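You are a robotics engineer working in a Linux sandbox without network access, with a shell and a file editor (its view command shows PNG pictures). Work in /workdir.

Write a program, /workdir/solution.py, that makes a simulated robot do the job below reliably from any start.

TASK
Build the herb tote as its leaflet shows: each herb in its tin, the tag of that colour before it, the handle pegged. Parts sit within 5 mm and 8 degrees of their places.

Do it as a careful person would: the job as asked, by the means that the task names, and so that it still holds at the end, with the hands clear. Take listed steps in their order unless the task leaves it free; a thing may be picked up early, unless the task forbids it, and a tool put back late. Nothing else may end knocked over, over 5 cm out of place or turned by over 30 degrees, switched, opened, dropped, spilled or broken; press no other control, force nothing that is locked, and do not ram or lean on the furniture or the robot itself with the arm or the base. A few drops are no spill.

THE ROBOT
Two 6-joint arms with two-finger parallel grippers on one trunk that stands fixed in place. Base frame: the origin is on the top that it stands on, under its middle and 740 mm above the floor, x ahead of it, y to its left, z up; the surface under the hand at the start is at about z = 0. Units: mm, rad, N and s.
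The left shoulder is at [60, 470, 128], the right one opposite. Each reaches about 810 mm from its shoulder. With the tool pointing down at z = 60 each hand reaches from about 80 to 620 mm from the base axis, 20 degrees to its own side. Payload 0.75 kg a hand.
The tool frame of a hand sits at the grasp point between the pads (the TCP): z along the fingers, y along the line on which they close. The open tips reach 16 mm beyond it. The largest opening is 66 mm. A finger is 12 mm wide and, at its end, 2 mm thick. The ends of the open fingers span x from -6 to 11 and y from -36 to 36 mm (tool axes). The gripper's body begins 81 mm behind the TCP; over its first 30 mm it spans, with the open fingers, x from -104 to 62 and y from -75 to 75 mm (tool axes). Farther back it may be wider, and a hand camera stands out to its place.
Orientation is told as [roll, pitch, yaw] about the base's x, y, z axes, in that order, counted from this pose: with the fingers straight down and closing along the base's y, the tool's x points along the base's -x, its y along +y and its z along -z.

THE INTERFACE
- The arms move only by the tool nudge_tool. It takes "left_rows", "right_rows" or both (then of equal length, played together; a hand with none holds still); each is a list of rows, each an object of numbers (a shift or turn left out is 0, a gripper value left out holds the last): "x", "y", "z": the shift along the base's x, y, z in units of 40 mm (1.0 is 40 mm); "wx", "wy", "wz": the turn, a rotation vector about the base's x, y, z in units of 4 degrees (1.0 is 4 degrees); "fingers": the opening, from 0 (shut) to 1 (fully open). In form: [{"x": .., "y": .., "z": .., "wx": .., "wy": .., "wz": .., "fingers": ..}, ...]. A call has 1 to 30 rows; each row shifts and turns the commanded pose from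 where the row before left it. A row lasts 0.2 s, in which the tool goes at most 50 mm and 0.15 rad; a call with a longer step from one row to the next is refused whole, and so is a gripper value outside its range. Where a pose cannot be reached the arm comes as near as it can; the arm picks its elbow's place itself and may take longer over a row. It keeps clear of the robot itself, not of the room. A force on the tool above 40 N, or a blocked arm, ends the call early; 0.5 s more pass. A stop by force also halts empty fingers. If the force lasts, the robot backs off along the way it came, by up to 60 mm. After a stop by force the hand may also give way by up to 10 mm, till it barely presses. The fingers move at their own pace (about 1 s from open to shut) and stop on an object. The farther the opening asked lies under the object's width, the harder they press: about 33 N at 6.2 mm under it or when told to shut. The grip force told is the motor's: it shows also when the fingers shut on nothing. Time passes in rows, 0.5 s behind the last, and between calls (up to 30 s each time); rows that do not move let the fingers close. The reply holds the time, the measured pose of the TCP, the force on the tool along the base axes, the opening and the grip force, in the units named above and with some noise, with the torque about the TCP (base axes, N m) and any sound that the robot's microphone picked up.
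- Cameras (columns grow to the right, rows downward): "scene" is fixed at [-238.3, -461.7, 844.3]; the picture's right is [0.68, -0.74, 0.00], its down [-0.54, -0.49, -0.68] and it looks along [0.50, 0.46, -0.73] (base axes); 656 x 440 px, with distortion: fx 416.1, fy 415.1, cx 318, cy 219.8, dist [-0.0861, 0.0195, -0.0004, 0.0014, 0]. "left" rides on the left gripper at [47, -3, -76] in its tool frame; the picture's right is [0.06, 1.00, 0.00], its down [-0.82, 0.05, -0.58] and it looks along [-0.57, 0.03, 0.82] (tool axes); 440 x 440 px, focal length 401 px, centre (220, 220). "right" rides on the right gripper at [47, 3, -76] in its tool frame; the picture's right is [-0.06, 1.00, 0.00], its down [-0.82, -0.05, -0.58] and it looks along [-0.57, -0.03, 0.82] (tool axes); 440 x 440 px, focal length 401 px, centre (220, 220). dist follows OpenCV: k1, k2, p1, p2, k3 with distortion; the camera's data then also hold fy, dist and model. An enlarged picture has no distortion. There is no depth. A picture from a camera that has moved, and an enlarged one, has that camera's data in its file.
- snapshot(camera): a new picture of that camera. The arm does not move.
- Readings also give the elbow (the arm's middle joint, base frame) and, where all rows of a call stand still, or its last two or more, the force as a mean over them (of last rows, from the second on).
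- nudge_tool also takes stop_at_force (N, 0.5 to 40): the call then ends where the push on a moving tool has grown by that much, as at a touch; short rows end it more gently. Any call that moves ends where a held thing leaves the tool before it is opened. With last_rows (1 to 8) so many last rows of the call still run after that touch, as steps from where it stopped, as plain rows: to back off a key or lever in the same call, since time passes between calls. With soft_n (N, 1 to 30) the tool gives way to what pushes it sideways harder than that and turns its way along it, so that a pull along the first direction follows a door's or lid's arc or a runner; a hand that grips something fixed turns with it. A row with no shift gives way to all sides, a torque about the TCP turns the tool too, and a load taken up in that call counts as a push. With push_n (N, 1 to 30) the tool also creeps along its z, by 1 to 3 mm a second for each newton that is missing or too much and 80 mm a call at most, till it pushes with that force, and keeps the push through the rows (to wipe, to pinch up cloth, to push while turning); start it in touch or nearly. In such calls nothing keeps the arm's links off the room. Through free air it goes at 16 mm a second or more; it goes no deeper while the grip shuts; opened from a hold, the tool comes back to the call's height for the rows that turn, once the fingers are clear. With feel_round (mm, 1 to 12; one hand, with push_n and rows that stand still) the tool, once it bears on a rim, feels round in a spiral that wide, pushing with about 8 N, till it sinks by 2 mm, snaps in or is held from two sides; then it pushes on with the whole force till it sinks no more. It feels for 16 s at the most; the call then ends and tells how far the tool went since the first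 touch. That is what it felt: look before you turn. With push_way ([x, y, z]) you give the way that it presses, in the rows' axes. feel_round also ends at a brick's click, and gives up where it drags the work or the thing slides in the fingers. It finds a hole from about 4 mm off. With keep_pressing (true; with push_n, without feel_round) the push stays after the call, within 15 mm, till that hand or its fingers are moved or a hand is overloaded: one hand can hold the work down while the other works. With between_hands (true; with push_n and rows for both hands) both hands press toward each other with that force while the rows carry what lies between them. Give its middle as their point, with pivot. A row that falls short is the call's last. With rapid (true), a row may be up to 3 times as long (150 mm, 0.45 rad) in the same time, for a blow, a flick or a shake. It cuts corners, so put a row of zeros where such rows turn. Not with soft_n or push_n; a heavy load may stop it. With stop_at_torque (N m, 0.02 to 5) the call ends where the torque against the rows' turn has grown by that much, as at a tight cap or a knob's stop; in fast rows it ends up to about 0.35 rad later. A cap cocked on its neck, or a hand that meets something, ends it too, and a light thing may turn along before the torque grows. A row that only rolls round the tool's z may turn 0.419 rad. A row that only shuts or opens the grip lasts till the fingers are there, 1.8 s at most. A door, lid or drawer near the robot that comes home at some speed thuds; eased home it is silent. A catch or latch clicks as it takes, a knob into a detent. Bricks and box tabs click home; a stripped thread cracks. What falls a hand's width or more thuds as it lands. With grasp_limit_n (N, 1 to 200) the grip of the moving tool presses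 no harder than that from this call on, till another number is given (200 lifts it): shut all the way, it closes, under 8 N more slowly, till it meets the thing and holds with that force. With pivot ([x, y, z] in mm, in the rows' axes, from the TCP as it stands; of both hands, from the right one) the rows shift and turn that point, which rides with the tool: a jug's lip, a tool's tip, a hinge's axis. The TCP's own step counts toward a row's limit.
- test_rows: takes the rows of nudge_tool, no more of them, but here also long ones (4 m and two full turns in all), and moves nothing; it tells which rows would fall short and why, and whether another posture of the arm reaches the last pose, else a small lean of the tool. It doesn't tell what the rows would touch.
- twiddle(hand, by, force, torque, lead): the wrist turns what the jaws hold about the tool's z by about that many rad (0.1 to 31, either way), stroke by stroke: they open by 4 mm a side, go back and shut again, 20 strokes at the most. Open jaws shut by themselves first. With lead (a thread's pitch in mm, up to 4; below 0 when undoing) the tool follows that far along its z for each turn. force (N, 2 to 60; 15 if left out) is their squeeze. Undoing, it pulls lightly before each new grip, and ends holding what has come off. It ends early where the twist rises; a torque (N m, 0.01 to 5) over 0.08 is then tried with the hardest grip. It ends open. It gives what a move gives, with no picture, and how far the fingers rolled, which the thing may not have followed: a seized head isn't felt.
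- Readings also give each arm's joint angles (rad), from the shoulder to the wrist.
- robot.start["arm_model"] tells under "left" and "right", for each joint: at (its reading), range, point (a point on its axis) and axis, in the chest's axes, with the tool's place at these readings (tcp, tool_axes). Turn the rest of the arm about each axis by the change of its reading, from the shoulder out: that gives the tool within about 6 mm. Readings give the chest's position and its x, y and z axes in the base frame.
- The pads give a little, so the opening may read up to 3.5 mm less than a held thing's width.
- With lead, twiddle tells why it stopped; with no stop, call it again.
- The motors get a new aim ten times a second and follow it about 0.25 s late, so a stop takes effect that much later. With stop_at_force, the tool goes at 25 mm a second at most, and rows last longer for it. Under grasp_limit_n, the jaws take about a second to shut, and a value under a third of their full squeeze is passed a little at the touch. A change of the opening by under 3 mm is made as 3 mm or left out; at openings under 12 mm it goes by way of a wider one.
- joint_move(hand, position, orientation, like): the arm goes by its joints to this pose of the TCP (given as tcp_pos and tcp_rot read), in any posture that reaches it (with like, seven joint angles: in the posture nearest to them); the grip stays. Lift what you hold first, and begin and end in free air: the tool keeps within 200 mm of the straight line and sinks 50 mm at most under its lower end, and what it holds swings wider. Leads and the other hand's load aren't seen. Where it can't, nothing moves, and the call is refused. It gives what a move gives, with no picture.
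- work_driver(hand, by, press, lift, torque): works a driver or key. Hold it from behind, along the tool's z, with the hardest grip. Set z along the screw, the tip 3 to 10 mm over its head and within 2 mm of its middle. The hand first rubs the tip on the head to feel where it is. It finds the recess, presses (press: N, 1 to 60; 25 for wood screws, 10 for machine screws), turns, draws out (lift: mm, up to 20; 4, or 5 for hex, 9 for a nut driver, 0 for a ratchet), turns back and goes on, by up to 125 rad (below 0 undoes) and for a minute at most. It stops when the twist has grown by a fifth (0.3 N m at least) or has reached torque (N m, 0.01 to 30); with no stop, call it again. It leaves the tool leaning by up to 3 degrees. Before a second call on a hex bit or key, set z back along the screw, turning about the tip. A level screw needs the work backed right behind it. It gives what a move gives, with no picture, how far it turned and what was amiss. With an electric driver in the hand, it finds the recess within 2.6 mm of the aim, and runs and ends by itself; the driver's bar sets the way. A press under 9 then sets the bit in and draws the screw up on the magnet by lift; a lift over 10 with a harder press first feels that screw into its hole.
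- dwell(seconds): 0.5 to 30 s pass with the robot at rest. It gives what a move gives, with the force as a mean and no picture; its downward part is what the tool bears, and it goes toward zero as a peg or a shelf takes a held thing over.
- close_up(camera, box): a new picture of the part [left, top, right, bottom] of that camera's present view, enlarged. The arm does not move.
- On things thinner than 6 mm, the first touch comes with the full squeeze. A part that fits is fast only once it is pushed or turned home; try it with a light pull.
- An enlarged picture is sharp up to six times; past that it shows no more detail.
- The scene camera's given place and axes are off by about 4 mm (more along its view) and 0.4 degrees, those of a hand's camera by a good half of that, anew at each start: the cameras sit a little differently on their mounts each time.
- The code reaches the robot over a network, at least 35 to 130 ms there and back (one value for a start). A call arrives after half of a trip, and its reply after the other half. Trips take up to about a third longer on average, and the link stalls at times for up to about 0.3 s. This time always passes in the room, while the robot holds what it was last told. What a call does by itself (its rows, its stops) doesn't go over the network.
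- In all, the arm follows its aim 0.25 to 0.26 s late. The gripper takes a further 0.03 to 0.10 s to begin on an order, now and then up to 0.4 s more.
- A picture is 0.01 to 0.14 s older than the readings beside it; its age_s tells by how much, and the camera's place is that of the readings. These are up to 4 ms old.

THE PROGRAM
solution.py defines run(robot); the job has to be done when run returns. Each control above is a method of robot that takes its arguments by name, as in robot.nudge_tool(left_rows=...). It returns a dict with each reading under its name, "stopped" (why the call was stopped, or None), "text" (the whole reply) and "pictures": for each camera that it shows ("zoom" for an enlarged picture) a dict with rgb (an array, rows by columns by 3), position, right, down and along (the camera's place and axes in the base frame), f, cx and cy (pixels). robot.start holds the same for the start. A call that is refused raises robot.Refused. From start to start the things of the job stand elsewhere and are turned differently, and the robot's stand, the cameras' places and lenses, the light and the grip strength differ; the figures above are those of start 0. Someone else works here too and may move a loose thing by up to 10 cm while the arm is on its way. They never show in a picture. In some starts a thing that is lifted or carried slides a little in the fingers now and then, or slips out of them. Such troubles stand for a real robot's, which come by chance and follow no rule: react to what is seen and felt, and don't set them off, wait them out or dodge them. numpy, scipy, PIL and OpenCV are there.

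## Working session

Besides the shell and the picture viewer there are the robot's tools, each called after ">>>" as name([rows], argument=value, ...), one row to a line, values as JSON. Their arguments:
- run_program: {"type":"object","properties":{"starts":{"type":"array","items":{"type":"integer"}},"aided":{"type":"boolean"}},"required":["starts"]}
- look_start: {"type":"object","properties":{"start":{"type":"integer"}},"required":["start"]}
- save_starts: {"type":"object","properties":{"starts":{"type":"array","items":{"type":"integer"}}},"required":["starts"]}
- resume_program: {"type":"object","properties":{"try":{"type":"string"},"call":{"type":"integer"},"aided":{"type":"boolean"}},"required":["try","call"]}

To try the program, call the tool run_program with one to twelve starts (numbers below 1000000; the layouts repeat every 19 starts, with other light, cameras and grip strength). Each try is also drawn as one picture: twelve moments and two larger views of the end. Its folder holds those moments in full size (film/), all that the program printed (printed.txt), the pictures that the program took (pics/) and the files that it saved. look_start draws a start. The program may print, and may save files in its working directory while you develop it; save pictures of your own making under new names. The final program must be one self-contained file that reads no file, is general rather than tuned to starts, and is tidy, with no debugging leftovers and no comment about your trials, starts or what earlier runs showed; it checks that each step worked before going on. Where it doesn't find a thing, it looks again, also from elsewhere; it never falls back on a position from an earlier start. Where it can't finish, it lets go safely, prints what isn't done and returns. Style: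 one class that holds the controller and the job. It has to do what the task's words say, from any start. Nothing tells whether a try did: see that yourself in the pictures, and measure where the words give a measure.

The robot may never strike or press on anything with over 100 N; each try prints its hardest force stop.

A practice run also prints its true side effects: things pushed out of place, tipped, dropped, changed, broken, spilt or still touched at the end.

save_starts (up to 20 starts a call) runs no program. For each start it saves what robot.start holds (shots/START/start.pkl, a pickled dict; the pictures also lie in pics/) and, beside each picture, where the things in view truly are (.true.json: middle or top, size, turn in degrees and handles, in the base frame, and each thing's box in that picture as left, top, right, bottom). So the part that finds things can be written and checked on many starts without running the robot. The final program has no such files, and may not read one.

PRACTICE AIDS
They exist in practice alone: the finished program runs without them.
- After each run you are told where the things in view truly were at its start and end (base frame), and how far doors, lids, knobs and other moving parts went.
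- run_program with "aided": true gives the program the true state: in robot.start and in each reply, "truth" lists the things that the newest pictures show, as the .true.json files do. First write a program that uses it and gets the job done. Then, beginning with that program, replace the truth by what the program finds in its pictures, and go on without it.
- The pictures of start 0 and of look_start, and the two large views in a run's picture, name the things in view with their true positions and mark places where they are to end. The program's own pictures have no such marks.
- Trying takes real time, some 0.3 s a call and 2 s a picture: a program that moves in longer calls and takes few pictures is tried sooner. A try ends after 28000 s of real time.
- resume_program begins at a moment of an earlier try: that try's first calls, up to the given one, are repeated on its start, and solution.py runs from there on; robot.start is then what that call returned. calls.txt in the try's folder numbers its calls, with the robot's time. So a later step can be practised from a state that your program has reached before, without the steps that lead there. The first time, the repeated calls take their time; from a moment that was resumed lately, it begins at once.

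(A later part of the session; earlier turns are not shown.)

```bash
cd /workdir; cat src/25_world.py src/30_camera.py src/40_fit.py
```

```text
    # ---------------------------------------------------------------- the world as solids

    def arm_solids(self, hand, q=None, opening=None):
        frames = self.links(hand, self.joints(hand) if q is None else q)
        return ([(hand, frames[link], solid) for link, solid in ARM_SOLIDS if link < 5]
                + hand_solids(frames[5], self.width[hand] if opening is None else opening))

    @staticmethod
    def fixed_solids():
        return ([("trunk", np.eye(4), solid) for solid in TRUNK]
                + [("foot", pose(SHOULDER[hand] * [1, 1, 0]), solid) for hand in HANDS for solid in FOOT])

    def part_solids(self, without=()):
        return [(name, self.where(name), solid) for name, part in self.parts.items()
                if name not in without for solid in part.shape.solids]

    def where(self, name):
        for hand, hold in self.held.items():
            if hold.name == name:
                return self.tool(hand) @ hold.grip
        return self.parts[name].pose

    def obstacles(self, hand, without=(), other_arm=True):
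        """All that this arm has to keep clear of, apart from what it holds."""
        without = list(without) + ([self.held[hand].name] if hand in self.held else [])
        room = [("room", np.eye(4), solid) for solid in [TABLE] + self.room]
        return gather(self.part_solids(without) + self.fixed_solids() + room
                      + (self.arm_solids(OTHER[hand]) if other_arm else []))

    def load(self, hand):
        hold = self.held.get(hand)
        return apply(hold.grip, self.parts[hold.name].shape.dots) if hold else None

    def clearance(self, hand, q, world, balls, enough=25.0):
        """The least gap of the arm, at each set of joint angles, to the world and to itself."""
        frames = self.links(hand, np.atleast_2d(q))
        near = apply(frames[5], balls[:, :3])
        arm = [(apply(frames[link], part[:, :3]), part[:, 3] + 4) for link, part in ARM_BALLS[2:] if link < 5]
        points = np.concatenate([near] + [at for at, _ in arm], 1)
        gap = gaps(world, points, np.concatenate([balls[:, 3]] + [radius for _, radius in arm]), enough)
        for link, length, radius in ((1, 300, 42), (2, 235, 30)):
            local = apply(inverse(frames[link]), near)
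            local[..., 2] -= np.clip(local[..., 2], 0, length)
            gap = np.minimum(gap, 3 * ((np.linalg.norm(local, axis=-1) - balls[:, 3]).min(1) - radius + 4))
        return gap

    def route(self, hand, goal, world, balls):
        """Joint waypoints to a goal through free air, or None. Trees grow from both ends, ever closer to things."""
        reach = SWING + 0.6 * max(0.0, np.linalg.norm(balls[:, :3], axis=1).max() - 150)
        ends = np.array([self.joints(hand), goal])
        at_ends, margin, lane = self.clearance(hand, ends, world, balls), 18.0, 0.0

        def free_share(a, b):
            """How much of each straight way between two postures is free."""
            a, b = np.broadcast_arrays(a, b)
            counts, done = np.ceil(np.abs(b - a) @ reach / 18 + 1e-6), np.zeros(len(a))
            rows = np.arange(len(a))
            while len(rows):
                shares = np.minimum((done[rows, None] + np.arange(1, 7)) / counts[rows, None], 1)
                q = (a[rows, None] + shares[..., None] * (b - a)[rows, None]).reshape(-1, 6)
                beyond = np.maximum(np.abs(q[:, None] - ends) @ reach - lane, 0)
                needed = np.minimum(margin, (at_ends - 1 + 0.08 * beyond).min(1))
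                steps = (self.clearance(hand, q, world, balls, margin + 1) > needed).reshape(-1, 6).cumprod(1).sum(1)
                done[rows] += steps
                rows = rows[(steps == 6) & (done[rows] < counts[rows])]
            return np.minimum(done / counts, 1)

        def grow(tree, targets):
            """Extends a tree toward targets. Gives the new nodes' numbers and how far each got."""
            near = np.linalg.norm((tree.nodes - targets[:, None]) * reach, axis=-1).argmin(1)
            shares = free_share(tree.nodes[near], targets)[:, None]
            tree.nodes = np.vstack([tree.nodes, tree.nodes[near] + shares * (targets - tree.nodes[near])])
            tree.parents += list(near)
            return np.arange(-len(targets), 0) + len(tree.nodes), shares[:, 0]

        def branch(tree, node):
            return [tree.nodes[node]] + (branch(tree, tree.parents[node]) if node else [])

        def shortened(path):
            path, kept = np.vstack([np.linspace(a, b, 3)[:2] for a, b in zip(path, path[1:])] + [path[-1]]), [0]
            while kept[-1] < len(path) - 1:
                whole = np.flatnonzero(free_share(path[kept[-1]], path[kept[-1] + 1:]) == 1)
                kept.append(kept[-1] + 1 + whole.max(initial=0))
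            return path[kept]

        trees = [Record(nodes=end[None], parents=[0]) for end in ends]
        if free_share(ends[:1], ends[1:]) == 1:
            return ends[1:]
        for turn in range(90):
            tree, other = trees[turn % 2], trees[1 - turn % 2]
            margin, lane = np.clip(21 - turn / 3, 8, 18), np.clip(6 * turn - 20, 0, 70)
            q = tree.nodes[self.random.integers(len(tree.nodes), size=30)]
            shifted = pose(self.random.normal(size=(15, 3)) * 45 + 35 * Z) @ self.tool(hand, q[:15]) @ pose(-15 * Z)
            shifted[:2] = pose(50 * Z) @ self.tool(hand, q[0]), self.tool(hand, q[1]) @ pose(-50 * Z)
            q = np.vstack([self.solve(hand, shifted), q[15:] + self.random.normal(size=(15, 6)) * 45 / np.maximum(reach, 130)])
            q = self.random.permutation(q[self.leeway(hand, q) > 0.03])[:16]
            fresh, shares = grow(tree, q)
            fresh = fresh[np.argsort(-shares)[:8]]
            met, shares = grow(other, tree.nodes[fresh])
            if (shares == 1).any():
                path = branch(tree, fresh[shares.argmax()])[::-1] + branch(other, met[shares.argmax()])[1:]
                return shortened(shortened(path[::2 * (turn % 2) - 1])[::-1])[1:]
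        return None

    def travel(self, hand, goal):
        """Goes to a set of joint angles through free air, slower where it is tight. Tells whether it got there."""
        world, balls = self.obstacles(hand), hand_balls(self.width[hand], self.load(hand))
        path = self.route(hand, goal, world, balls)
        if path is None:
            return False
        path = np.vstack([np.linspace(a, b, int(np.abs(b - a) @ SWING / 30) + 2)[1:]
                          for a, b in zip([self.joints(hand), *path], path)])
        gap = np.pad(self.clearance(hand, path, world, balls), 2, "edge")
        return self.follow(hand, path, np.clip(1.7 * np.min([gap[k:k + len(path)] for k in range(5)], 0), 14, 40))
    # ---------------------------------------------------------------- cameras

    @staticmethod
    def given_pose(picture):
        axes = np.array([picture["right"], picture["down"], picture["along"]], float).T
        return pose(picture["position"], Rotation.from_matrix(axes).as_matrix())

    def place_view(self, view):
        """Works out where the camera truly was."""
        view.tool = view.given
        if view.camera in HANDS:
            view.tool = self.tool(view.camera, self.motors(view.camera, view.told[view.camera]) + self.offset[view.camera])
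        view.pose = view.tool @ self.mount[view.camera]

    def look(self, camera, window=None):
        """A picture without distortion: all that the camera sees, or an enlarged window of it."""
        height, width = self.lens[camera]["rgb"].shape[:2]
        window = [0, 0, width, height] if window is None else [int(round(edge)) for edge in window]
        picture = self.call("close_up", camera=camera, box=window)["pictures"]["zoom"]
        if camera in HANDS:
            self.told[camera] = self.given_pose(picture) @ inverse(self.given_mount[camera])
            self.read[camera] = self.motors(camera, self.told[camera])
        return self.view_of(camera, picture)

    def view_of(self, camera, picture):
        """A picture's lens, with the camera and the arms as they stand now."""
        view = Record(camera=camera, rgb=np.ascontiguousarray(picture["rgb"], np.uint8), focal=picture["f"],
                      size=np.array(picture["rgb"].shape[1::-1]), centre=np.array([picture["cx"], picture["cy"]]) - 0.5,
                      given=self.given_pose(picture), told=dict(self.told), width=dict(self.width))
        self.place_view(view)
        return view

    def look_at(self, camera, points, border=1.08):
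        """An enlarged picture round some points, or None where the camera can't have them in view."""
        whole = self.view_of(camera, self.lens[camera])
        pixels, size = self.project(whole, points), whole.size
        if ((pixels > 0) & (pixels < size)).all(1).mean() < 0.1:
            return None
        low, high = np.clip(pixels.min(0), 0, size), np.clip(pixels.max(0), 0, size)
        half = size / 2 * np.clip(((high - low) / size).max() * border, 1 / 6, 1)
        middle = np.clip((low + high) / 2, half, size - half)
        return self.look(camera, np.r_[middle - half, middle + half])

    @staticmethod
    def project(view, points):
        local = (points - view.pose[:3, 3]) @ view.pose[:3, :3]
        return local[..., :2] / np.maximum(local[..., 2:], 1.0) * view.focal + view.centre

    @staticmethod
    def rays(view, pixels):
        return np.c_[(pixels - view.centre) / view.focal, np.ones(len(pixels))] @ view.pose[:3, :3].T

    def aiming(self, hand, eyes, targets, rolls):
        """Joint angles that put the hand's camera at the eyes, facing the targets."""
        along = unit(np.asarray(targets, float) - eyes)
        outward = unit((eyes - SHOULDER[hand]) * [1, 1, 0])
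        right = unit(np.cross(-outward - Z, along))
        axes = np.stack([right, np.cross(along, right), along], -1) @ about(Z, rolls)
        return self.solve(hand, pose(eyes, axes) @ inverse(self.mount[hand]))

    def vantages(self, hand, target, near, far, count=5000):
        """Free postures in which the hand's camera faces a spot."""
        ways = unit(self.random.normal(size=(count, 3)))
        ways[:, 2] = np.abs(ways[:, 2])
        eyes = target + ways * self.random.uniform(near, far, (count, 1))
        q = self.aiming(hand, eyes, target, self.random.uniform(-np.pi, np.pi, count))
        q = q[(self.leeway(hand, q) > 0.1) & (q[:, 4] > 0.55) & (np.abs(q[:, 0] + 0.3 * SIDE[hand]) < 1.6)][:160]
        return q[self.clearance(hand, q, self.obstacles(hand), hand_balls(FULL_OPENING), 36) > 35] if len(q) else q


    # ---------------------------------------------------------------- measuring parts by their edges

    def blockers(self, view, without=()):
        """All that may stand between a camera and what it looks at."""
        arms = [entry for hand in HANDS
                for entry in self.arm_solids(hand, self.motors(hand, view.told[hand]) + self.offset[hand],
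                                             view.width[hand])]
        world = gather(arms + self.fixed_solids() + self.part_solids(without) + [("room", np.eye(4), self.leaflet)])
        world.planes[(world.planes @ np.r_[view.pose[:3, 3], 1]).max(1) < 12, :, 3] = 1e6
        return world

    def tones(self, view):
        """The picture as logarithms of brightness and of two colour ratios."""
        if not hasattr(view, "tones"):
            view.tones = cv2.transform(np.log(view.rgb * self.gain[view.camera] + np.float32(12)),
                                       np.array([[0.25, 0.5, 0.25], [1, -1, 0], [0, -1, 1]]))
        return view.tones

    @staticmethod
    def edges_of(model, frame, eye):
        """Points on a part's edges and outline as seen from an eye, and the edges' directions."""
        local = apply(inverse(frame), eye)
        edges, (z, radius) = [model.edges], model.outline.T
        for side in (1, -1):
            angle = np.arctan2(local[1], local[0]) + side * np.arccos(np.minimum(radius / np.hypot(*local[:2]), 1))
            edges.append(np.c_[radius * np.cos(angle), radius * np.sin(angle), z, np.outer(np.ones(len(z)), Z)])
        edges = np.vstack(edges)
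        return apply(frame, edges[:, :3]), edges[:, 3:] @ frame[:3, :3].T

    def edges_seen(self, model, frame, view, world):
        """The points on a part's edges that a view shows, with the directions along and across the edges."""
        eye = view.pose[:3, 3]
        points, along = self.edges_of(model, frame, eye)
        pixels, sight = self.project(view, points), points - eye
        across = np.cross(unit(sight), along)
        seen = np.flatnonzero(((pixels > 3) & (pixels < view.size - 4)).all(1)
                              & (np.linalg.norm(across, axis=1) > 0.15) & (sight @ view.pose[:3, 2] > 40))
        if len(seen):
            seen = seen[~hidden(model.bulk, apply(inverse(frame), eye), apply(inverse(frame), points[seen]),
                                1.2 if len(model.outline) else 0.3)]
            seen = seen[~hidden(world, eye, points[seen], 0.3)]
        return points[seen], along[seen], unit(across[seen])

    def edge_marks(self, model, frame, view, world, reach):
        """For points on a part's edges: where across them, within reach, the picture changes, and how much."""
        points, along, across = self.edges_seen(model, frame, view, world)
        if len(points) < 4:
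            return None
        sight = points - view.pose[:3, 3]
        grain = np.median(np.linalg.norm(sight, axis=1)) / view.focal
        step = max(reach / 24, 0.5 * grain)
        half = max(round(reach / step), 4) + 3
        offsets = np.arange(-half, half + 1) * step
        picture = cv2.GaussianBlur(self.tones(view), (0, 0), max(0.6, 0.8 * step / grain))
        spots = self.project(view, points[:, None, None] + offsets[:, None, None] * across[:, None, None]
                             + np.array([[-1.2], [0], [1.2]]) * along[:, None, None]).astype(np.float32)
        profile = cv2.remap(picture, spots.reshape(len(points), -1, 2), None, cv2.INTER_LINEAR,
                            borderMode=cv2.BORDER_REPLICATE).reshape(len(points), -1, 3, 3).mean(2)
        change = np.linalg.norm((profile[:, 4:] - profile[:, :-4]) * (1, 1.3, 1.3), axis=-1)
        before, here, after = change[:, :-2], change[:, 1:-1], change[:, 2:]
        strength = np.where((here > before) & (here >= after), here ** 2 / (here ** 2 + 0.06 ** 2), 0)
        strength *= np.sqrt(here / (here + 0.15))
        places = offsets[3:-3] + step * (after - before) / np.maximum(2 * (2 * here - before - after), 1e-6)
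        best = np.argsort(-strength, axis=1)[:, :6]
        return Record(points=points, across=across, grain=np.full(len(points), grain),
                      places=np.take_along_axis(places, best, 1), strength=np.take_along_axis(strength, best, 1),
                      turns=np.cross(sight, across) @ view.pose[:3, :2])

    @staticmethod
    def mark_fit(marks, shifts, blur):
        """How well each of an edge point's marks agrees with that point shifted across its edge."""
        width = np.hypot(blur, 0.8 * marks.grain)[:, None]
        return marks.strength * np.exp(-0.5 * ((marks.places - shifts[..., None]) / width) ** 2)

    def best_shift(self, marks, slopes, reach, caution):
        """Tries many poses, given in units of their doubt, for the one that meets the most edges."""
        chosen = self.random.permutation(len(slopes))[:500]
        marks, slopes = chosen_rows(marks, chosen), slopes[chosen]
        grid = np.linspace(-1.5 * reach, 1.5 * reach, 121)
        tries = self.random.normal(size=(2000, slopes.shape[1])) * np.linspace(0, 1.3, 2000)[:, None]
        scale = np.sqrt((slopes ** 2).mean(0)) + 1e-6
        for blur in np.geomspace(max(reach / 7, 0.7), 0.7, 4):
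            table = self.mark_fit(marks, grid[:, None], blur).max(-1)
            table[[0, -1]] = table.mean(0)
            cells = np.clip((tries @ slopes.T - grid[0]) / (grid[1] - grid[0]) + 0.5, 0, 120).astype(np.int16)
            score = table[cells, np.arange(len(slopes))].mean(1) - caution * (tries ** 2).sum(1)
            leaders = tries[np.argsort(-score)[:30]]
            shake = self.random.normal(size=(900, len(scale))) * np.minimum(0.45 * blur / scale, 0.5)
            tries = np.vstack([leaders, np.tile(leaders, (30, 1)) + shake])
        return leaders[0]

    def fit(self, bodies, views, worlds=None):
        """Fits the poses of parts to the edges in pictures, and notes how well these bear each one out.

        A body has a model, a pose, a name, and its doubt: a pivot and a 6 x 6 matrix of likely steps about it.
        """
        worlds = worlds or [[self.blockers(view, [body.name]) for view in views] for body in bodies]
        count, views = 6 * len(bodies), [Record(**{**vars(view), "tones": self.tones(view)}) for view in views]
        starts, eyes = [body.pose for body in bodies], [view.pose for view in views]
        values, mixed = np.zeros(count + 2 * len(views)), len({view.camera for view in views}) > 1
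        wobble = [np.hypot(AIM_DOUBT, mixed * 1.2 / np.linalg.norm(eye[:3, 3] - bodies[0].pivot)) for eye in eyes]
        for stage in range(3):
            found, searches = [], []
            for b, body in enumerate(bodies):
                turns = skew(apply(body.pose, body.model.corners) - body.pivot) @ body.doubt[3:]
                sweep = np.linalg.norm(body.doubt[:3]) + 0.7 * np.linalg.norm(turns, axis=(1, 2)).mean()
                reach = np.clip(1.5 * sweep, 4, 25) if stage == 0 else 4.0 - stage
                for v, view in enumerate(views):
                    marks = self.edge_marks(body.model, body.pose, view, worlds[b][v], reach)
                    if marks:
                        marks.slopes = np.zeros((len(marks.points), len(values)))
                        marks.slopes[:, 6 * b:6 * b + 6] = np.c_[
                            marks.across, np.cross(marks.points - body.pivot, marks.across)] @ body.doubt
                        marks.slopes[:, count + 2 * v:count + 2 * v + 2] = -wobble[v] * marks.turns
                        marks.view, marks.body = np.full((2, len(marks.points)), [[v], [b]])
                        found.append(marks)
                body.support, body.seen = 0.0, 0
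                searches.append((slice(6 * b, 6 * b + 6), reach, 0.003))
            if not found:
                return None
            marks, origin = joined(found), values * (stage > 0)
            aims = [(slice(k, k + 2), 4.0, 0.015) for k in range(count, len(values), 2) if mixed and len(views) < 15]
            for columns, reach, caution in aims * (len(bodies) > 1) + searches + aims if stage == 0 else ():
                own, values[columns] = chosen_rows(marks, marks.slopes[:, columns].any(1)), 0
                if len(own.points):
                    own.places = own.places - (own.slopes @ values)[:, None]
                    values[columns] = self.best_shift(own, own.slopes[:, columns], reach, caution + 1.5 / len(own.points))
            for blur in ((1.2, 0.9), (0.9, 0.7, 0.5, 0.5), (0.5, 0.4, 0.4))[stage]:
                agreement = self.mark_fit(marks, marks.slopes @ (values - origin), blur)
                wanted = np.take_along_axis(marks.places, agreement.argmax(1)[:, None], 1)[:, 0]
                weighted = marks.slopes.T * agreement.max(1) / (0.7 ** 2 + (2 * marks.grain) ** 2)
                certainty = weighted @ marks.slopes + np.eye(len(values))
                values = np.linalg.solve(certainty, weighted @ (wanted + marks.slopes @ origin))
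            for b, body in enumerate(bodies):
                body.pose = moved(pose(body.pivot), body.doubt @ values[6 * b:6 * b + 6]) @ pose(-body.pivot) @ starts[b]
            for v, view in enumerate(views):
                view.pose = eyes[v] @ pose(rotation=spin(np.r_[wobble[v] * values[count + 2 * v:][:2], 0]))
        agreement = self.mark_fit(marks, marks.slopes @ (values - origin), 0.5).max(1)
        for b, body in enumerate(bodies):
            if (marks.body == b).any():
                body.support, body.seen = agreement[marks.body == b].mean(), (marks.body == b).sum()
        return Record(marks=marks, views=views, agreement=agreement, covariance=np.linalg.inv(certainty))
```

```bash
cd /workdir; cat src/45_find.py src/47_fallen.py
```

```text
    # ---------------------------------------------------------------- finding parts by their colour

    @staticmethod
    def pixel_grid(view, step):
        rows, columns = (np.arange(0, size, step) for size in view.rgb.shape[:2])
        return np.stack(np.meshgrid(columns, rows), -1)

    def spots_seen(self, view, step, z):
        """Where the rays of every step-th pixel meet a level plane."""
        grid = self.pixel_grid(view, step)
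        rays = self.rays(view, grid.reshape(-1, 2))
        reach = (view.pose[2, 3] - z) / np.maximum(-rays[:, 2:], 0.05)
        return (view.pose[:3, 3] + rays * np.maximum(reach, 1)).reshape(grid.shape[:2] + (3,))

    def learn_light(self, leaflet, table):
        """Takes each camera's white from the leaflet's paper, and the light's fall-off from the table."""
        corner, up, across = self.leaflet.corners[:3]
        shares = box(np.linspace(0.1, 0.9, 25), np.linspace(0.1, 0.9, 20), (0,))
        sheet, papers = corner + shares[:, :2] @ np.array([across - corner, up - corner]), {}
        for view in leaflet:
            pixels = self.project(view, sheet).astype(int)
            pixels = pixels[((pixels > 0) & (pixels < view.size)).all(1)]
            seen = view.rgb[pixels[:, 1], pixels[:, 0]].astype(float)
            papers.setdefault(view.camera, []).extend(seen[seen.sum(1) >= np.median(seen.sum(1))])
        self.gain = {camera: np.float32(PAPER / np.median(seen, 0)) for camera, seen in papers.items()}
        spots = np.vstack([self.spots_seen(view, 12, 0).reshape(-1, 3) for view in table])
        tones = np.vstack([self.tones(view)[::12, ::12].reshape(-1, 3) for view in table])
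        bare = ((np.abs(tones[:, 1:] - PALETTE["table"][1:3]) < 0.04).all(1)
                & ((spots[:, :2] > TABLE_LOW) & (spots[:, :2] < TABLE_HIGH)).all(1))
        cells, shade = ((spots[bare, :2] - TABLE_LOW) // LIGHT_CELL).astype(int).T, tones[bare, 0]
        self.light = np.full(cells.max(1) + 1, np.median(shade))
        for blur, leeway in ((12, 0.6), (7, 0.3), (3.5, 0.2), (2.5, 0.2)):
            miss, sums = shade - self.light[tuple(cells)], np.zeros(self.light.shape + (2,))
            np.add.at(sums, tuple(cells), np.c_[miss, np.ones(len(miss))] * np.exp(-0.5 * (miss[:, None] / leeway) ** 2))
            sums = cv2.GaussianBlur(sums, (0, 0), blur)
            self.light += sums[..., 0] / (sums[..., 1] + 0.5)

    def labels(self, view):
        """For each pixel, the number of the palette's colour that it shows most likely."""
        if not hasattr(view, "labels"):
            tones = cv2.GaussianBlur(self.tones(view), (0, 0), 0.9)
            cells = np.float32((self.spots_seen(view, 8, 10)[..., :2] - TABLE_LOW) / LIGHT_CELL - 0.5)
            light = cv2.remap(self.light.T, cells, None, cv2.INTER_LINEAR, borderMode=cv2.BORDER_REPLICATE)
            tones[..., 0] -= cv2.resize(light, tones.shape[1::-1])
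            view.labels, least = np.full(tones.shape[:2], len(PALETTE), np.uint8), np.full(tones.shape[:2], 15, np.float32)
            for number, entry in enumerate(PALETTE.values()):
                a, b = unit(np.array(entry[1:3]))
                axes = np.array([[1, 0, 0], [0, a, b], [0, -b, a]]) / np.array(entry[3:])[:, None]
                away = cv2.transform(tones, np.c_[axes, -axes @ entry[:3]])
                cost = cv2.transform(away * away, np.array([[1, 1, 1, 2 * np.log(np.prod(entry[3:]) / 2e-4)]]))
                view.labels[cost < least], least = number, np.minimum(cost, least)
        return view.labels

    def shows(self, view, colours):
        return np.isin(np.arange(256), [[*PALETTE, None].index(colour) for colour in colours]).astype(np.uint8)[self.labels(view)]

    @staticmethod
    def from_above(view, picture, corner, cell, size):
        """A view's picture cast on a level grid."""
        plane = np.c_[cell * X, cell * Y, corner - view.pose[:3, 3]]
        lens = np.c_[view.focal * X, view.focal * Y, np.r_[view.centre, 1]] @ view.pose[:3, :3].T @ plane
        return cv2.warpPerspective(picture, lens, size, flags=cv2.INTER_LINEAR | cv2.WARP_INVERSE_MAP)

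    def votes(self, views, worlds, colours, z, low, high):
        """For a grid on a level plane: the share of the pictures in which each spot shows one of these colours."""
        size = tuple(((high - low) / CELL).astype(int) + 1)
        shown, seen = np.zeros((2,) + size[::-1], np.float32)
        backdrop = gather([("room", np.eye(4), solid) for solid in (self.leaflet, self.wall)])
        for view, world in zip(views, worlds):
            spots = self.spots_seen(view, 8, z)
            clear = ((spots[..., :2] > low - 20) & (spots[..., :2] < high + 20)).all(-1) & (spots[..., 2] < z + 1)
            if clear.any():
                clear[clear] = ~(hidden(world, view.pose[:3, 3], spots[clear], -1.5)
                                 | hidden(backdrop, view.pose[:3, 3], self.spots_seen(view, 8, 0)[clear], -4))
                weight = cv2.resize(clear.astype(np.float32), view.rgb.shape[1::-1])
                for total, picture in ((shown, weight * self.shows(view, colours)), (seen, weight)):
                    total += self.from_above(view, picture, np.r_[low, z], CELL, size)
        return shown / (seen + 0.5)

    def sightings(self, model, rest, views, worlds, area):
        """The poses, in one rest and with the middle in an area, at which a part's outline best covers its colour."""
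        turn, lift, level = spin(rest[0]), rest[1], rest[2]
        corners = (model.corners - model.middle) @ turn.T
        radius = np.linalg.norm(corners[:, :2], axis=1).max()
        low, high = np.maximum(area[0] - radius - 16, TABLE_LOW - 40), np.minimum(area[1] + radius + 16, TABLE_HIGH + 40)
        votes = self.votes(views, worlds, model.colours, level, low, high)
        votes = cv2.morphologyEx(votes, cv2.MORPH_CLOSE, np.ones((int(np.ptp(corners, axis=0)[:2].min() / 24) * 2 + 1,) * 2))
        half, round_one = int((radius + 16) / CELL), len(model.outline) and abs(turn[2, 2]) > 0.9
        best, yaws = np.full(votes.shape, -1.0), np.zeros(votes.shape)
        for yaw in np.linspace(0, np.pi, 1 if round_one else int(radius / 2.5), endpoint=False):
            outline = cv2.convexHull(np.int32(16 * ((corners @ about(Z, yaw).T)[:, :2] / CELL + half)))
            inside = cv2.fillConvexPoly(np.zeros((2 * half + 1,) * 2, np.uint8), outline, 1, shift=4)
            away = CELL * cv2.distanceTransform(1 - inside, cv2.DIST_L2, 3)
            around = (away > 4) & (away < 14)
            score = cv2.filter2D(votes, -1, inside / inside.sum() - 0.8 * around / around.sum(), borderType=0)
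            yaws[score > best], best = yaw, np.maximum(score, best)
        spots, found = low + CELL * np.stack(np.indices(votes.shape)[::-1], -1), []
        best[((spots < area[0]) | (spots > area[1])).any(-1)] = -1
        while len(found) < (4 if radius > 80 else 12) and best.max() > max(0.08, 0.25 * found[0][0] if found else 0):
            cell = np.array(np.unravel_index(best.argmax(), best.shape)[::-1])
            facing = about(Z, yaws[cell[1], cell[0]]) @ turn
            frame = pose(np.r_[low + CELL * cell, lift - corners[:, 2].min()], facing) @ pose(-model.middle)
            cover, claimed = best.max(), cv2.convexHull(np.int32((apply(frame, model.corners)[:, :2] - low) / CELL))
            if self.overlap(model, frame, worlds[0]) < 0.45:
                found.append((cover, frame))
                cv2.polylines(cv2.fillConvexPoly(best, claimed, -1.0), [claimed], True, -1.0, 5)
            cv2.circle(best, cell.tolist(), 3, -1.0, -1)
        return found

    @staticmethod
    def overlap(model, frame, world):
        """The share of a part that would lie inside other things."""
        return (gaps(world, apply(frame, model.core)[:, None], 0) < -0.5).mean()

    def body(self, name, frame, shift, turn):
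        """A part to be fitted, with the likely errors of its pose along and about the base's axes."""
        model = SHAPES[kind_of(name)]
        return Record(name=name, model=model, pose=frame, pivot=apply(frame, model.middle),
                      doubt=np.diag(np.r_[np.broadcast_to(shift, 3), np.broadcast_to(turn, 3)]))

    def outline_reach(self, model, middle, views, worlds):
        """How far a small part's colour reaches from its middle in each picture, in sixteen directions."""
        ways, rows = ring(1, 0, 16)[:, :2], []
        for view, world in zip(views, worlds):
            scale, centre = view.focal / max(apply(inverse(view.pose), middle)[2], 1), self.project(view, middle)
            if not ((centre > 0) & (centre < view.size)).all() or hidden(world, view.pose[:3, 3], middle[None]):
                continue
            blobs = cv2.connectedComponents(cv2.morphologyEx(self.shows(view, model.colours), cv2.MORPH_OPEN,
                                                             np.ones((3, 3))))[1]
            spots = np.argwhere(blobs)[:, ::-1]
            away, blobs = np.linalg.norm(spots - centre, axis=1) / scale, blobs[spots[:, 1], spots[:, 0]]
            spots = spots[np.isin(blobs, blobs[away < 15]) & (away < 42)]
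            if len(spots) > 150 * scale ** 2:
                rows.append((view, centre, scale, ((spots - centre) @ ways.T).max(0) / scale))
        return ways, rows

    def tumbled(self, model, middle, views, worlds):
        """The poses that best give a small part, which may lie any way, the outlines seen."""
        ways, rows = self.outline_reach(model, middle, views, worlds)
        if len(rows) < 2:
            return []
        corners = model.corners[ConvexHull(model.corners).vertices] - model.middle
        slopes = np.vstack([ways @ view.pose[:3, :2].T for view, *_ in rows])
        turns, shift = Rotation.random(2500, random_state=1).as_matrix(), np.zeros((2500, 3))
        for shake in (0.1, 0.05, 0):
            points = (middle + shift)[:, None] + corners @ turns.transpose(0, 2, 1)
            miss = np.hstack([reach - ((self.project(view, points) - centre) @ ways.T).max(1) / scale
                              for view, centre, scale, reach in rows])
            for _ in range(3):
                weight = 1 / (1 + (np.minimum(miss, 0) / 3) ** 2)
                step = np.linalg.solve(np.einsum("nk,ka,kb->nab", weight, slopes, slopes, optimize=True) + 0.1 * np.eye(3),
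                                       ((weight * miss) @ slopes)[..., None])[..., 0]
                shift, miss = shift + step, miss - step @ slopes.T
            order = np.argsort((np.log1p(miss ** 2) * np.where(miss > 0, 2, 1)).mean(1))[:300]
            alike = np.einsum("aij,bij->ab", turns[order], turns[order]) > 2.8
            order = order[~np.tril(alike, -1).any(1)][:12]
            leaders = pose(middle + shift[order], turns[order]) @ pose(-model.middle)
            turns = spin(shake * self.random.normal(size=(40 * len(order), 3))) @ np.repeat(turns[order], 40, 0)
            shift = np.repeat(shift[order], 40, 0)
        return leaders[:6]

    def lettering(self, frame, views, worlds):
        """How much darker a tag's face is where its name should be than just below that."""
        band, shades = box(np.linspace(-11, 11, 23), (-TAG_THICKNESS,), (2, 3, 4, 5)), [0]
        for view, world in zip(views, worlds):
            eye, spots = view.pose[:3, 3], apply(frame, np.vstack([band, band * [1, 1, -1]]))
            pixels = self.project(view, spots).round().astype(int)
            if (unit(spots[0] - eye) @ frame[:3, 1] > 0.3 and ((pixels > 0) & (pixels < view.size)).all()
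                    and not hidden(world, eye, spots).any()):
                upper, lower = self.tones(view)[pixels[:, 1], pixels[:, 0], 0].reshape(2, -1).mean(1)
                shades.append(lower - upper)
        return np.mean(shades)

    def capping(self, name, frame, views, worlds):
        """How far pictures bear out which end of a tin is the closed one, which alone shows the tin's colour."""
        signs = [0.0]
        for (view, world), (z, side) in itertools.product(zip(views, worlds), ((0, -1), (80, 1))):
            eye, spots = view.pose[:3, 3], apply(frame, ring(15, z))
            pixels = self.project(view, spots).round().astype(int)
            if (side * unit(eye - spots[0]) @ frame[:3, 2] > 0.3 and ((pixels > 0) & (pixels < view.size)).all()
                    and not hidden(world, eye, spots).any()):
                signs.append(side * (0.5 - self.shows(view, SHAPES[name].colours)[pixels[:, 1], pixels[:, 0]].mean()))
        return np.mean(signs)

    def rated(self, body, views, worlds):
        """Gives a fitted body its merit: by its colour's cover, by its edges, and by how little it lies inside others."""
        marks = (self.lettering(body.pose, views, worlds) if body.name in TAGS
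                 else 0.5 * self.capping(body.name, body.pose, views, worlds) if body.name in TINS else 0)
        body.merit = body.cover * (body.support - 0.3 + 0.5 * marks) * body.seen / (body.seen + 30)
        body.merit -= (max(0, self.overlap(body.model, body.pose, worlds[0]) - 0.12)
                       + 0.02 * max(0, -5 - apply(body.pose, body.model.corners)[:, 2].min()))
        return body

    def search(self, name, views, area=(TABLE_LOW, TABLE_HIGH)):
        """The best fit of a part that rests somewhere in an area, or None."""
        model, best, tag = SHAPES[kind_of(name)], None, name.endswith("tag")
        worlds = [self.blockers(view, [name] + self.built * (name == "floor")) for view in views]
        for rest in model.rests:
            for cover, seen_at in self.sightings(model, rest, views, worlds, area):
                for frame in self.tumbled(model, apply(seen_at, model.middle), views, worlds) if tag else [seen_at]:
                    doubt = (1.5, 0.08) if tag else ((4, 4, 2.5), (0.006, 0.006, 8 / model.size.max()))
                    body = self.body(name, frame, *doubt)
                    if model.size[0] > 150:
                        body.doubt[:3, :3] += 9 * np.outer(frame[:3, 0], frame[:3, 0])
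                    self.fit([body], views, [worlds])
                    body.cover = cover
                    if self.rated(body, views, worlds).merit > (best.merit if best else -np.inf):
                        best = body
                if best and best.merit > 0.15 and best.support > 0.6:
                    return best
            if best and best.merit > 0.11:
                break
        return best if best and best.merit > 0.02 else None

    def strangers(self, views):
        """Boxes round the things that are no part of the kit. What has little table round it lies beyond the edge."""
        worlds, known = [self.blockers(view) for view in views], self.obstacles("left", other_arm=False)
        known.planes[known.high[:, 2] <= 0, :, 3] = 1e6
        votes = self.votes(views, worlds, [*PALETTE, None][2:], 12, TABLE_LOW, TABLE_HIGH)
        bare, solid = self.votes(views, worlds, ["table"], 12, TABLE_LOW, TABLE_HIGH), votes > 0.6
        spots = TABLE_LOW + CELL * np.argwhere(solid)[:, ::-1]
        solid[solid] = gaps(known, np.c_[spots, np.full(len(spots), 12)][:, None], 0, 30) > 25
        count, blobs = cv2.connectedComponents(cv2.morphologyEx(np.uint8(solid), cv2.MORPH_OPEN, np.ones((8, 8))))
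        boxes = []
        for number in range(1, count):
            away = CELL * cv2.distanceTransform(np.uint8(blobs != number), cv2.DIST_L2, 3)
            if number not in blobs[-1] and bare[(away > 20) & (away < 60)].mean() > 0.35:
                middle, size, angle = cv2.minAreaRect(np.float32(np.argwhere(blobs == number)[:, ::-1]))
                corners = TABLE_LOW + CELL * cv2.boxPoints((middle, np.add(size, 4), angle))
                boxes.append(convex(np.vstack([np.c_[corners, np.full(4, z)] for z in (0, CLUTTER_HEIGHT)])))
        return boxes

    # ---------------------------------------------------------------- finding a part that has fallen

    def presence(self, name, views):
        """For a grid above the table: how strongly pictures tell for a part's being at each spot, or against it.

        Its colour counts for little in front of a known thing of like colour.
        """
        colours = SHAPES[kind_of(name)].colours
        family = set(WOODS if set(WOODS).intersection(colours) else colours)
        unlike = [other for other, part in self.parts.items() if other == name or not family.intersection(part.shape.colours)]
        like = gather(self.part_solids(unlike) + [("room", np.eye(4), solid) for solid in self.room[len(OUTSKIRTS):]])
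        size = tuple(((TABLE_HIGH - TABLE_LOW) / VOXEL).astype(int) + 1)
        sums = np.zeros((2, int(300 / VOXEL)) + size[::-1], np.float32)
        for view in views:
            spots, eye = self.spots_seen(view, 3, 0), view.pose[:3, 3]
            known, alike = (burial(world, eye, spots.reshape(-1, 3), -1.5).reshape(spots.shape[:2])
                            for world in (self.blockers(view, [name]), like))
            alike = (alike > 0) | ((spots[..., :2] < TABLE_LOW) | (spots[..., :2] > TABLE_HIGH)).any(-1)
            ground, alike = (cv2.resize(np.float32(picture), view.size, interpolation=cv2.INTER_NEAREST)
                             for picture in (known * eye[2], alike))
            signs = np.where(self.shows(view, colours), 1 - 0.6 * alike, -1)
            for level in range(min(sums.shape[1], int(eye[2] / VOXEL) - 8)):
                corner = np.r_[TABLE_LOW, VOXEL * (level + 0.5)]
                clear = np.float32(ground < corner[2])
                sums[:, level] += [self.from_above(view, picture, corner, VOXEL, size) for picture in (signs * clear, clear)]
        return (sums[0] / (sums[1] + 2)).transpose(2, 1, 0)

    @staticmethod
    def filling(model, frames, presence):
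        """How well a part fills out its presence at some poses."""
        def mean_at(points):
            spots = (apply(frames, points) - np.r_[TABLE_LOW, VOXEL / 2]) / VOXEL
            return map_coordinates(presence, np.moveaxis(spots, -1, 0), order=1, mode="nearest")

        halo = model.core + 14 * unit(np.random.default_rng(0).normal(size=model.core.shape))
        sunk = np.maximum(-apply(frames, model.corners)[..., 2].min(-1) - 1, 0)
        return (mean_at(model.core).mean(-1) - 0.3 * np.maximum(mean_at(halo[depth_in(model.solids, halo) < -5]), 0).mean(-1)
                - 0.03 * sunk - 4e-4 * apply(frames, model.middle[None])[..., 0, 2])

    def hunches(self, model, presence):
        """A few unlike poses, each lying any way, at which a part fills out its presence."""
        spots = np.argwhere(presence > max(0.1, 0.4 * presence.max()))
        if len(spots) < 3:
            return []
        odds = presence[tuple(spots.T)].astype(float) ** 3
        ends = np.r_[TABLE_LOW, VOXEL / 2] + VOXEL * self.random.choice(spots, (4000, 12), p=odds / odds.sum())
        apart = np.linalg.norm(ends - ends[:, :1], axis=-1)
        first, second = ends[:, 0], ends[np.arange(4000), np.where(apart < model.size.max(), apart, 0).argmax(1)]
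        along = unit(second - first + self.random.normal(size=(4000, 3)))
        across = unit(np.cross(along, self.random.normal(size=(4000, 3))))
        axes = np.roll(np.stack([along, across, np.cross(along, across)], -1), model.size.argmax(), -1)
        frames, steps = pose((first + second) / 2, axes), self.likely_steps(model)
        for shake in (2, 1.5, 1, 0.7, 0.4, 0):
            frames = frames[np.argsort(-self.filling(model, frames @ pose(-model.middle), presence))[:1500]]
            marks = frames[:, :3, 2:3] if len(model.outline) else frames[:, :3, :3] * model.size / model.size.max()
            marks = np.c_[frames[:, :3, 3] / 15, (marks @ marks.transpose(0, 2, 1)).reshape(-1, 9) * 3]
            leaders = []
            while len(leaders) < 12 and len(frames):
                unlike = np.linalg.norm(marks - marks[0], axis=1) > 1
                leaders, frames, marks = leaders + [frames[0]], frames[unlike], marks[unlike]
            shaken = moved(np.eye(4), shake * steps * self.random.normal(size=(150, 6)) * np.linspace(0, 1, 150)[:, None])
            frames = (np.array(leaders)[:, None] @ shaken).reshape(-1, 4, 4)
        return np.array(leaders[:5]) @ pose(-model.middle)

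    @staticmethod
    def likely_steps(model):
        """By how much a hunch may be off, along and about a part's own axes."""
        levers = np.sqrt(model.size @ model.size - model.size ** 2) / 2
        return np.r_[2.5 + 6 * (model.size > 200), np.minimum(5 / levers, 0.3)]

    def rummage(self, name, views):
        """The best fit of a part that may lie any way and on anything, or None."""
        model, presence, bodies = SHAPES[kind_of(name)], self.presence(name, views), []
        worlds = [self.blockers(view, [name]) for view in views]
        for number, frame in enumerate(self.hunches(model, presence)):
            middle = apply(frame, model.middle)
            if name in TAGS:
                tries = [self.body(name, each, 1.5, 0.08) for each in self.tumbled(model, middle, views, worlds)[:6 * (number < 1)]]
            else:
                tries = [self.body(name, each, 0, 0) for each in self.likenesses(name, frame)[:8 if number < 3 else 2]]
                for body in tries:
                    body.doubt = np.kron(np.eye(2), body.pose[:3, :3]) * self.likely_steps(model)
            if name in TINS + HERBS:
                tries.append(self.body(name, pose(middle - model.middle), 8, 0.04))
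            for body in tries:
                self.fit([body], views, [worlds])
                body.cover = max(self.filling(model, body.pose, presence), 0) + 0.25
                bodies.append(self.rated(body, views, worlds))
        return max(bodies, key=lambda body: body.merit, default=None)

    @staticmethod
    def likenesses(name, frame):
        """A pose, and those in which the part looks much the same from afar."""
        middle, eighths = SHAPES[kind_of(name)].middle, {"slat": (0, 4, 1, 2, 3, 5, 6, 7), "handle": (0, 2, 1, 3)}
        return frame @ pose(middle, about(X, np.pi / 4 * np.array(eighths.get(kind_of(name), (0, 4))))) @ pose(-middle)
```

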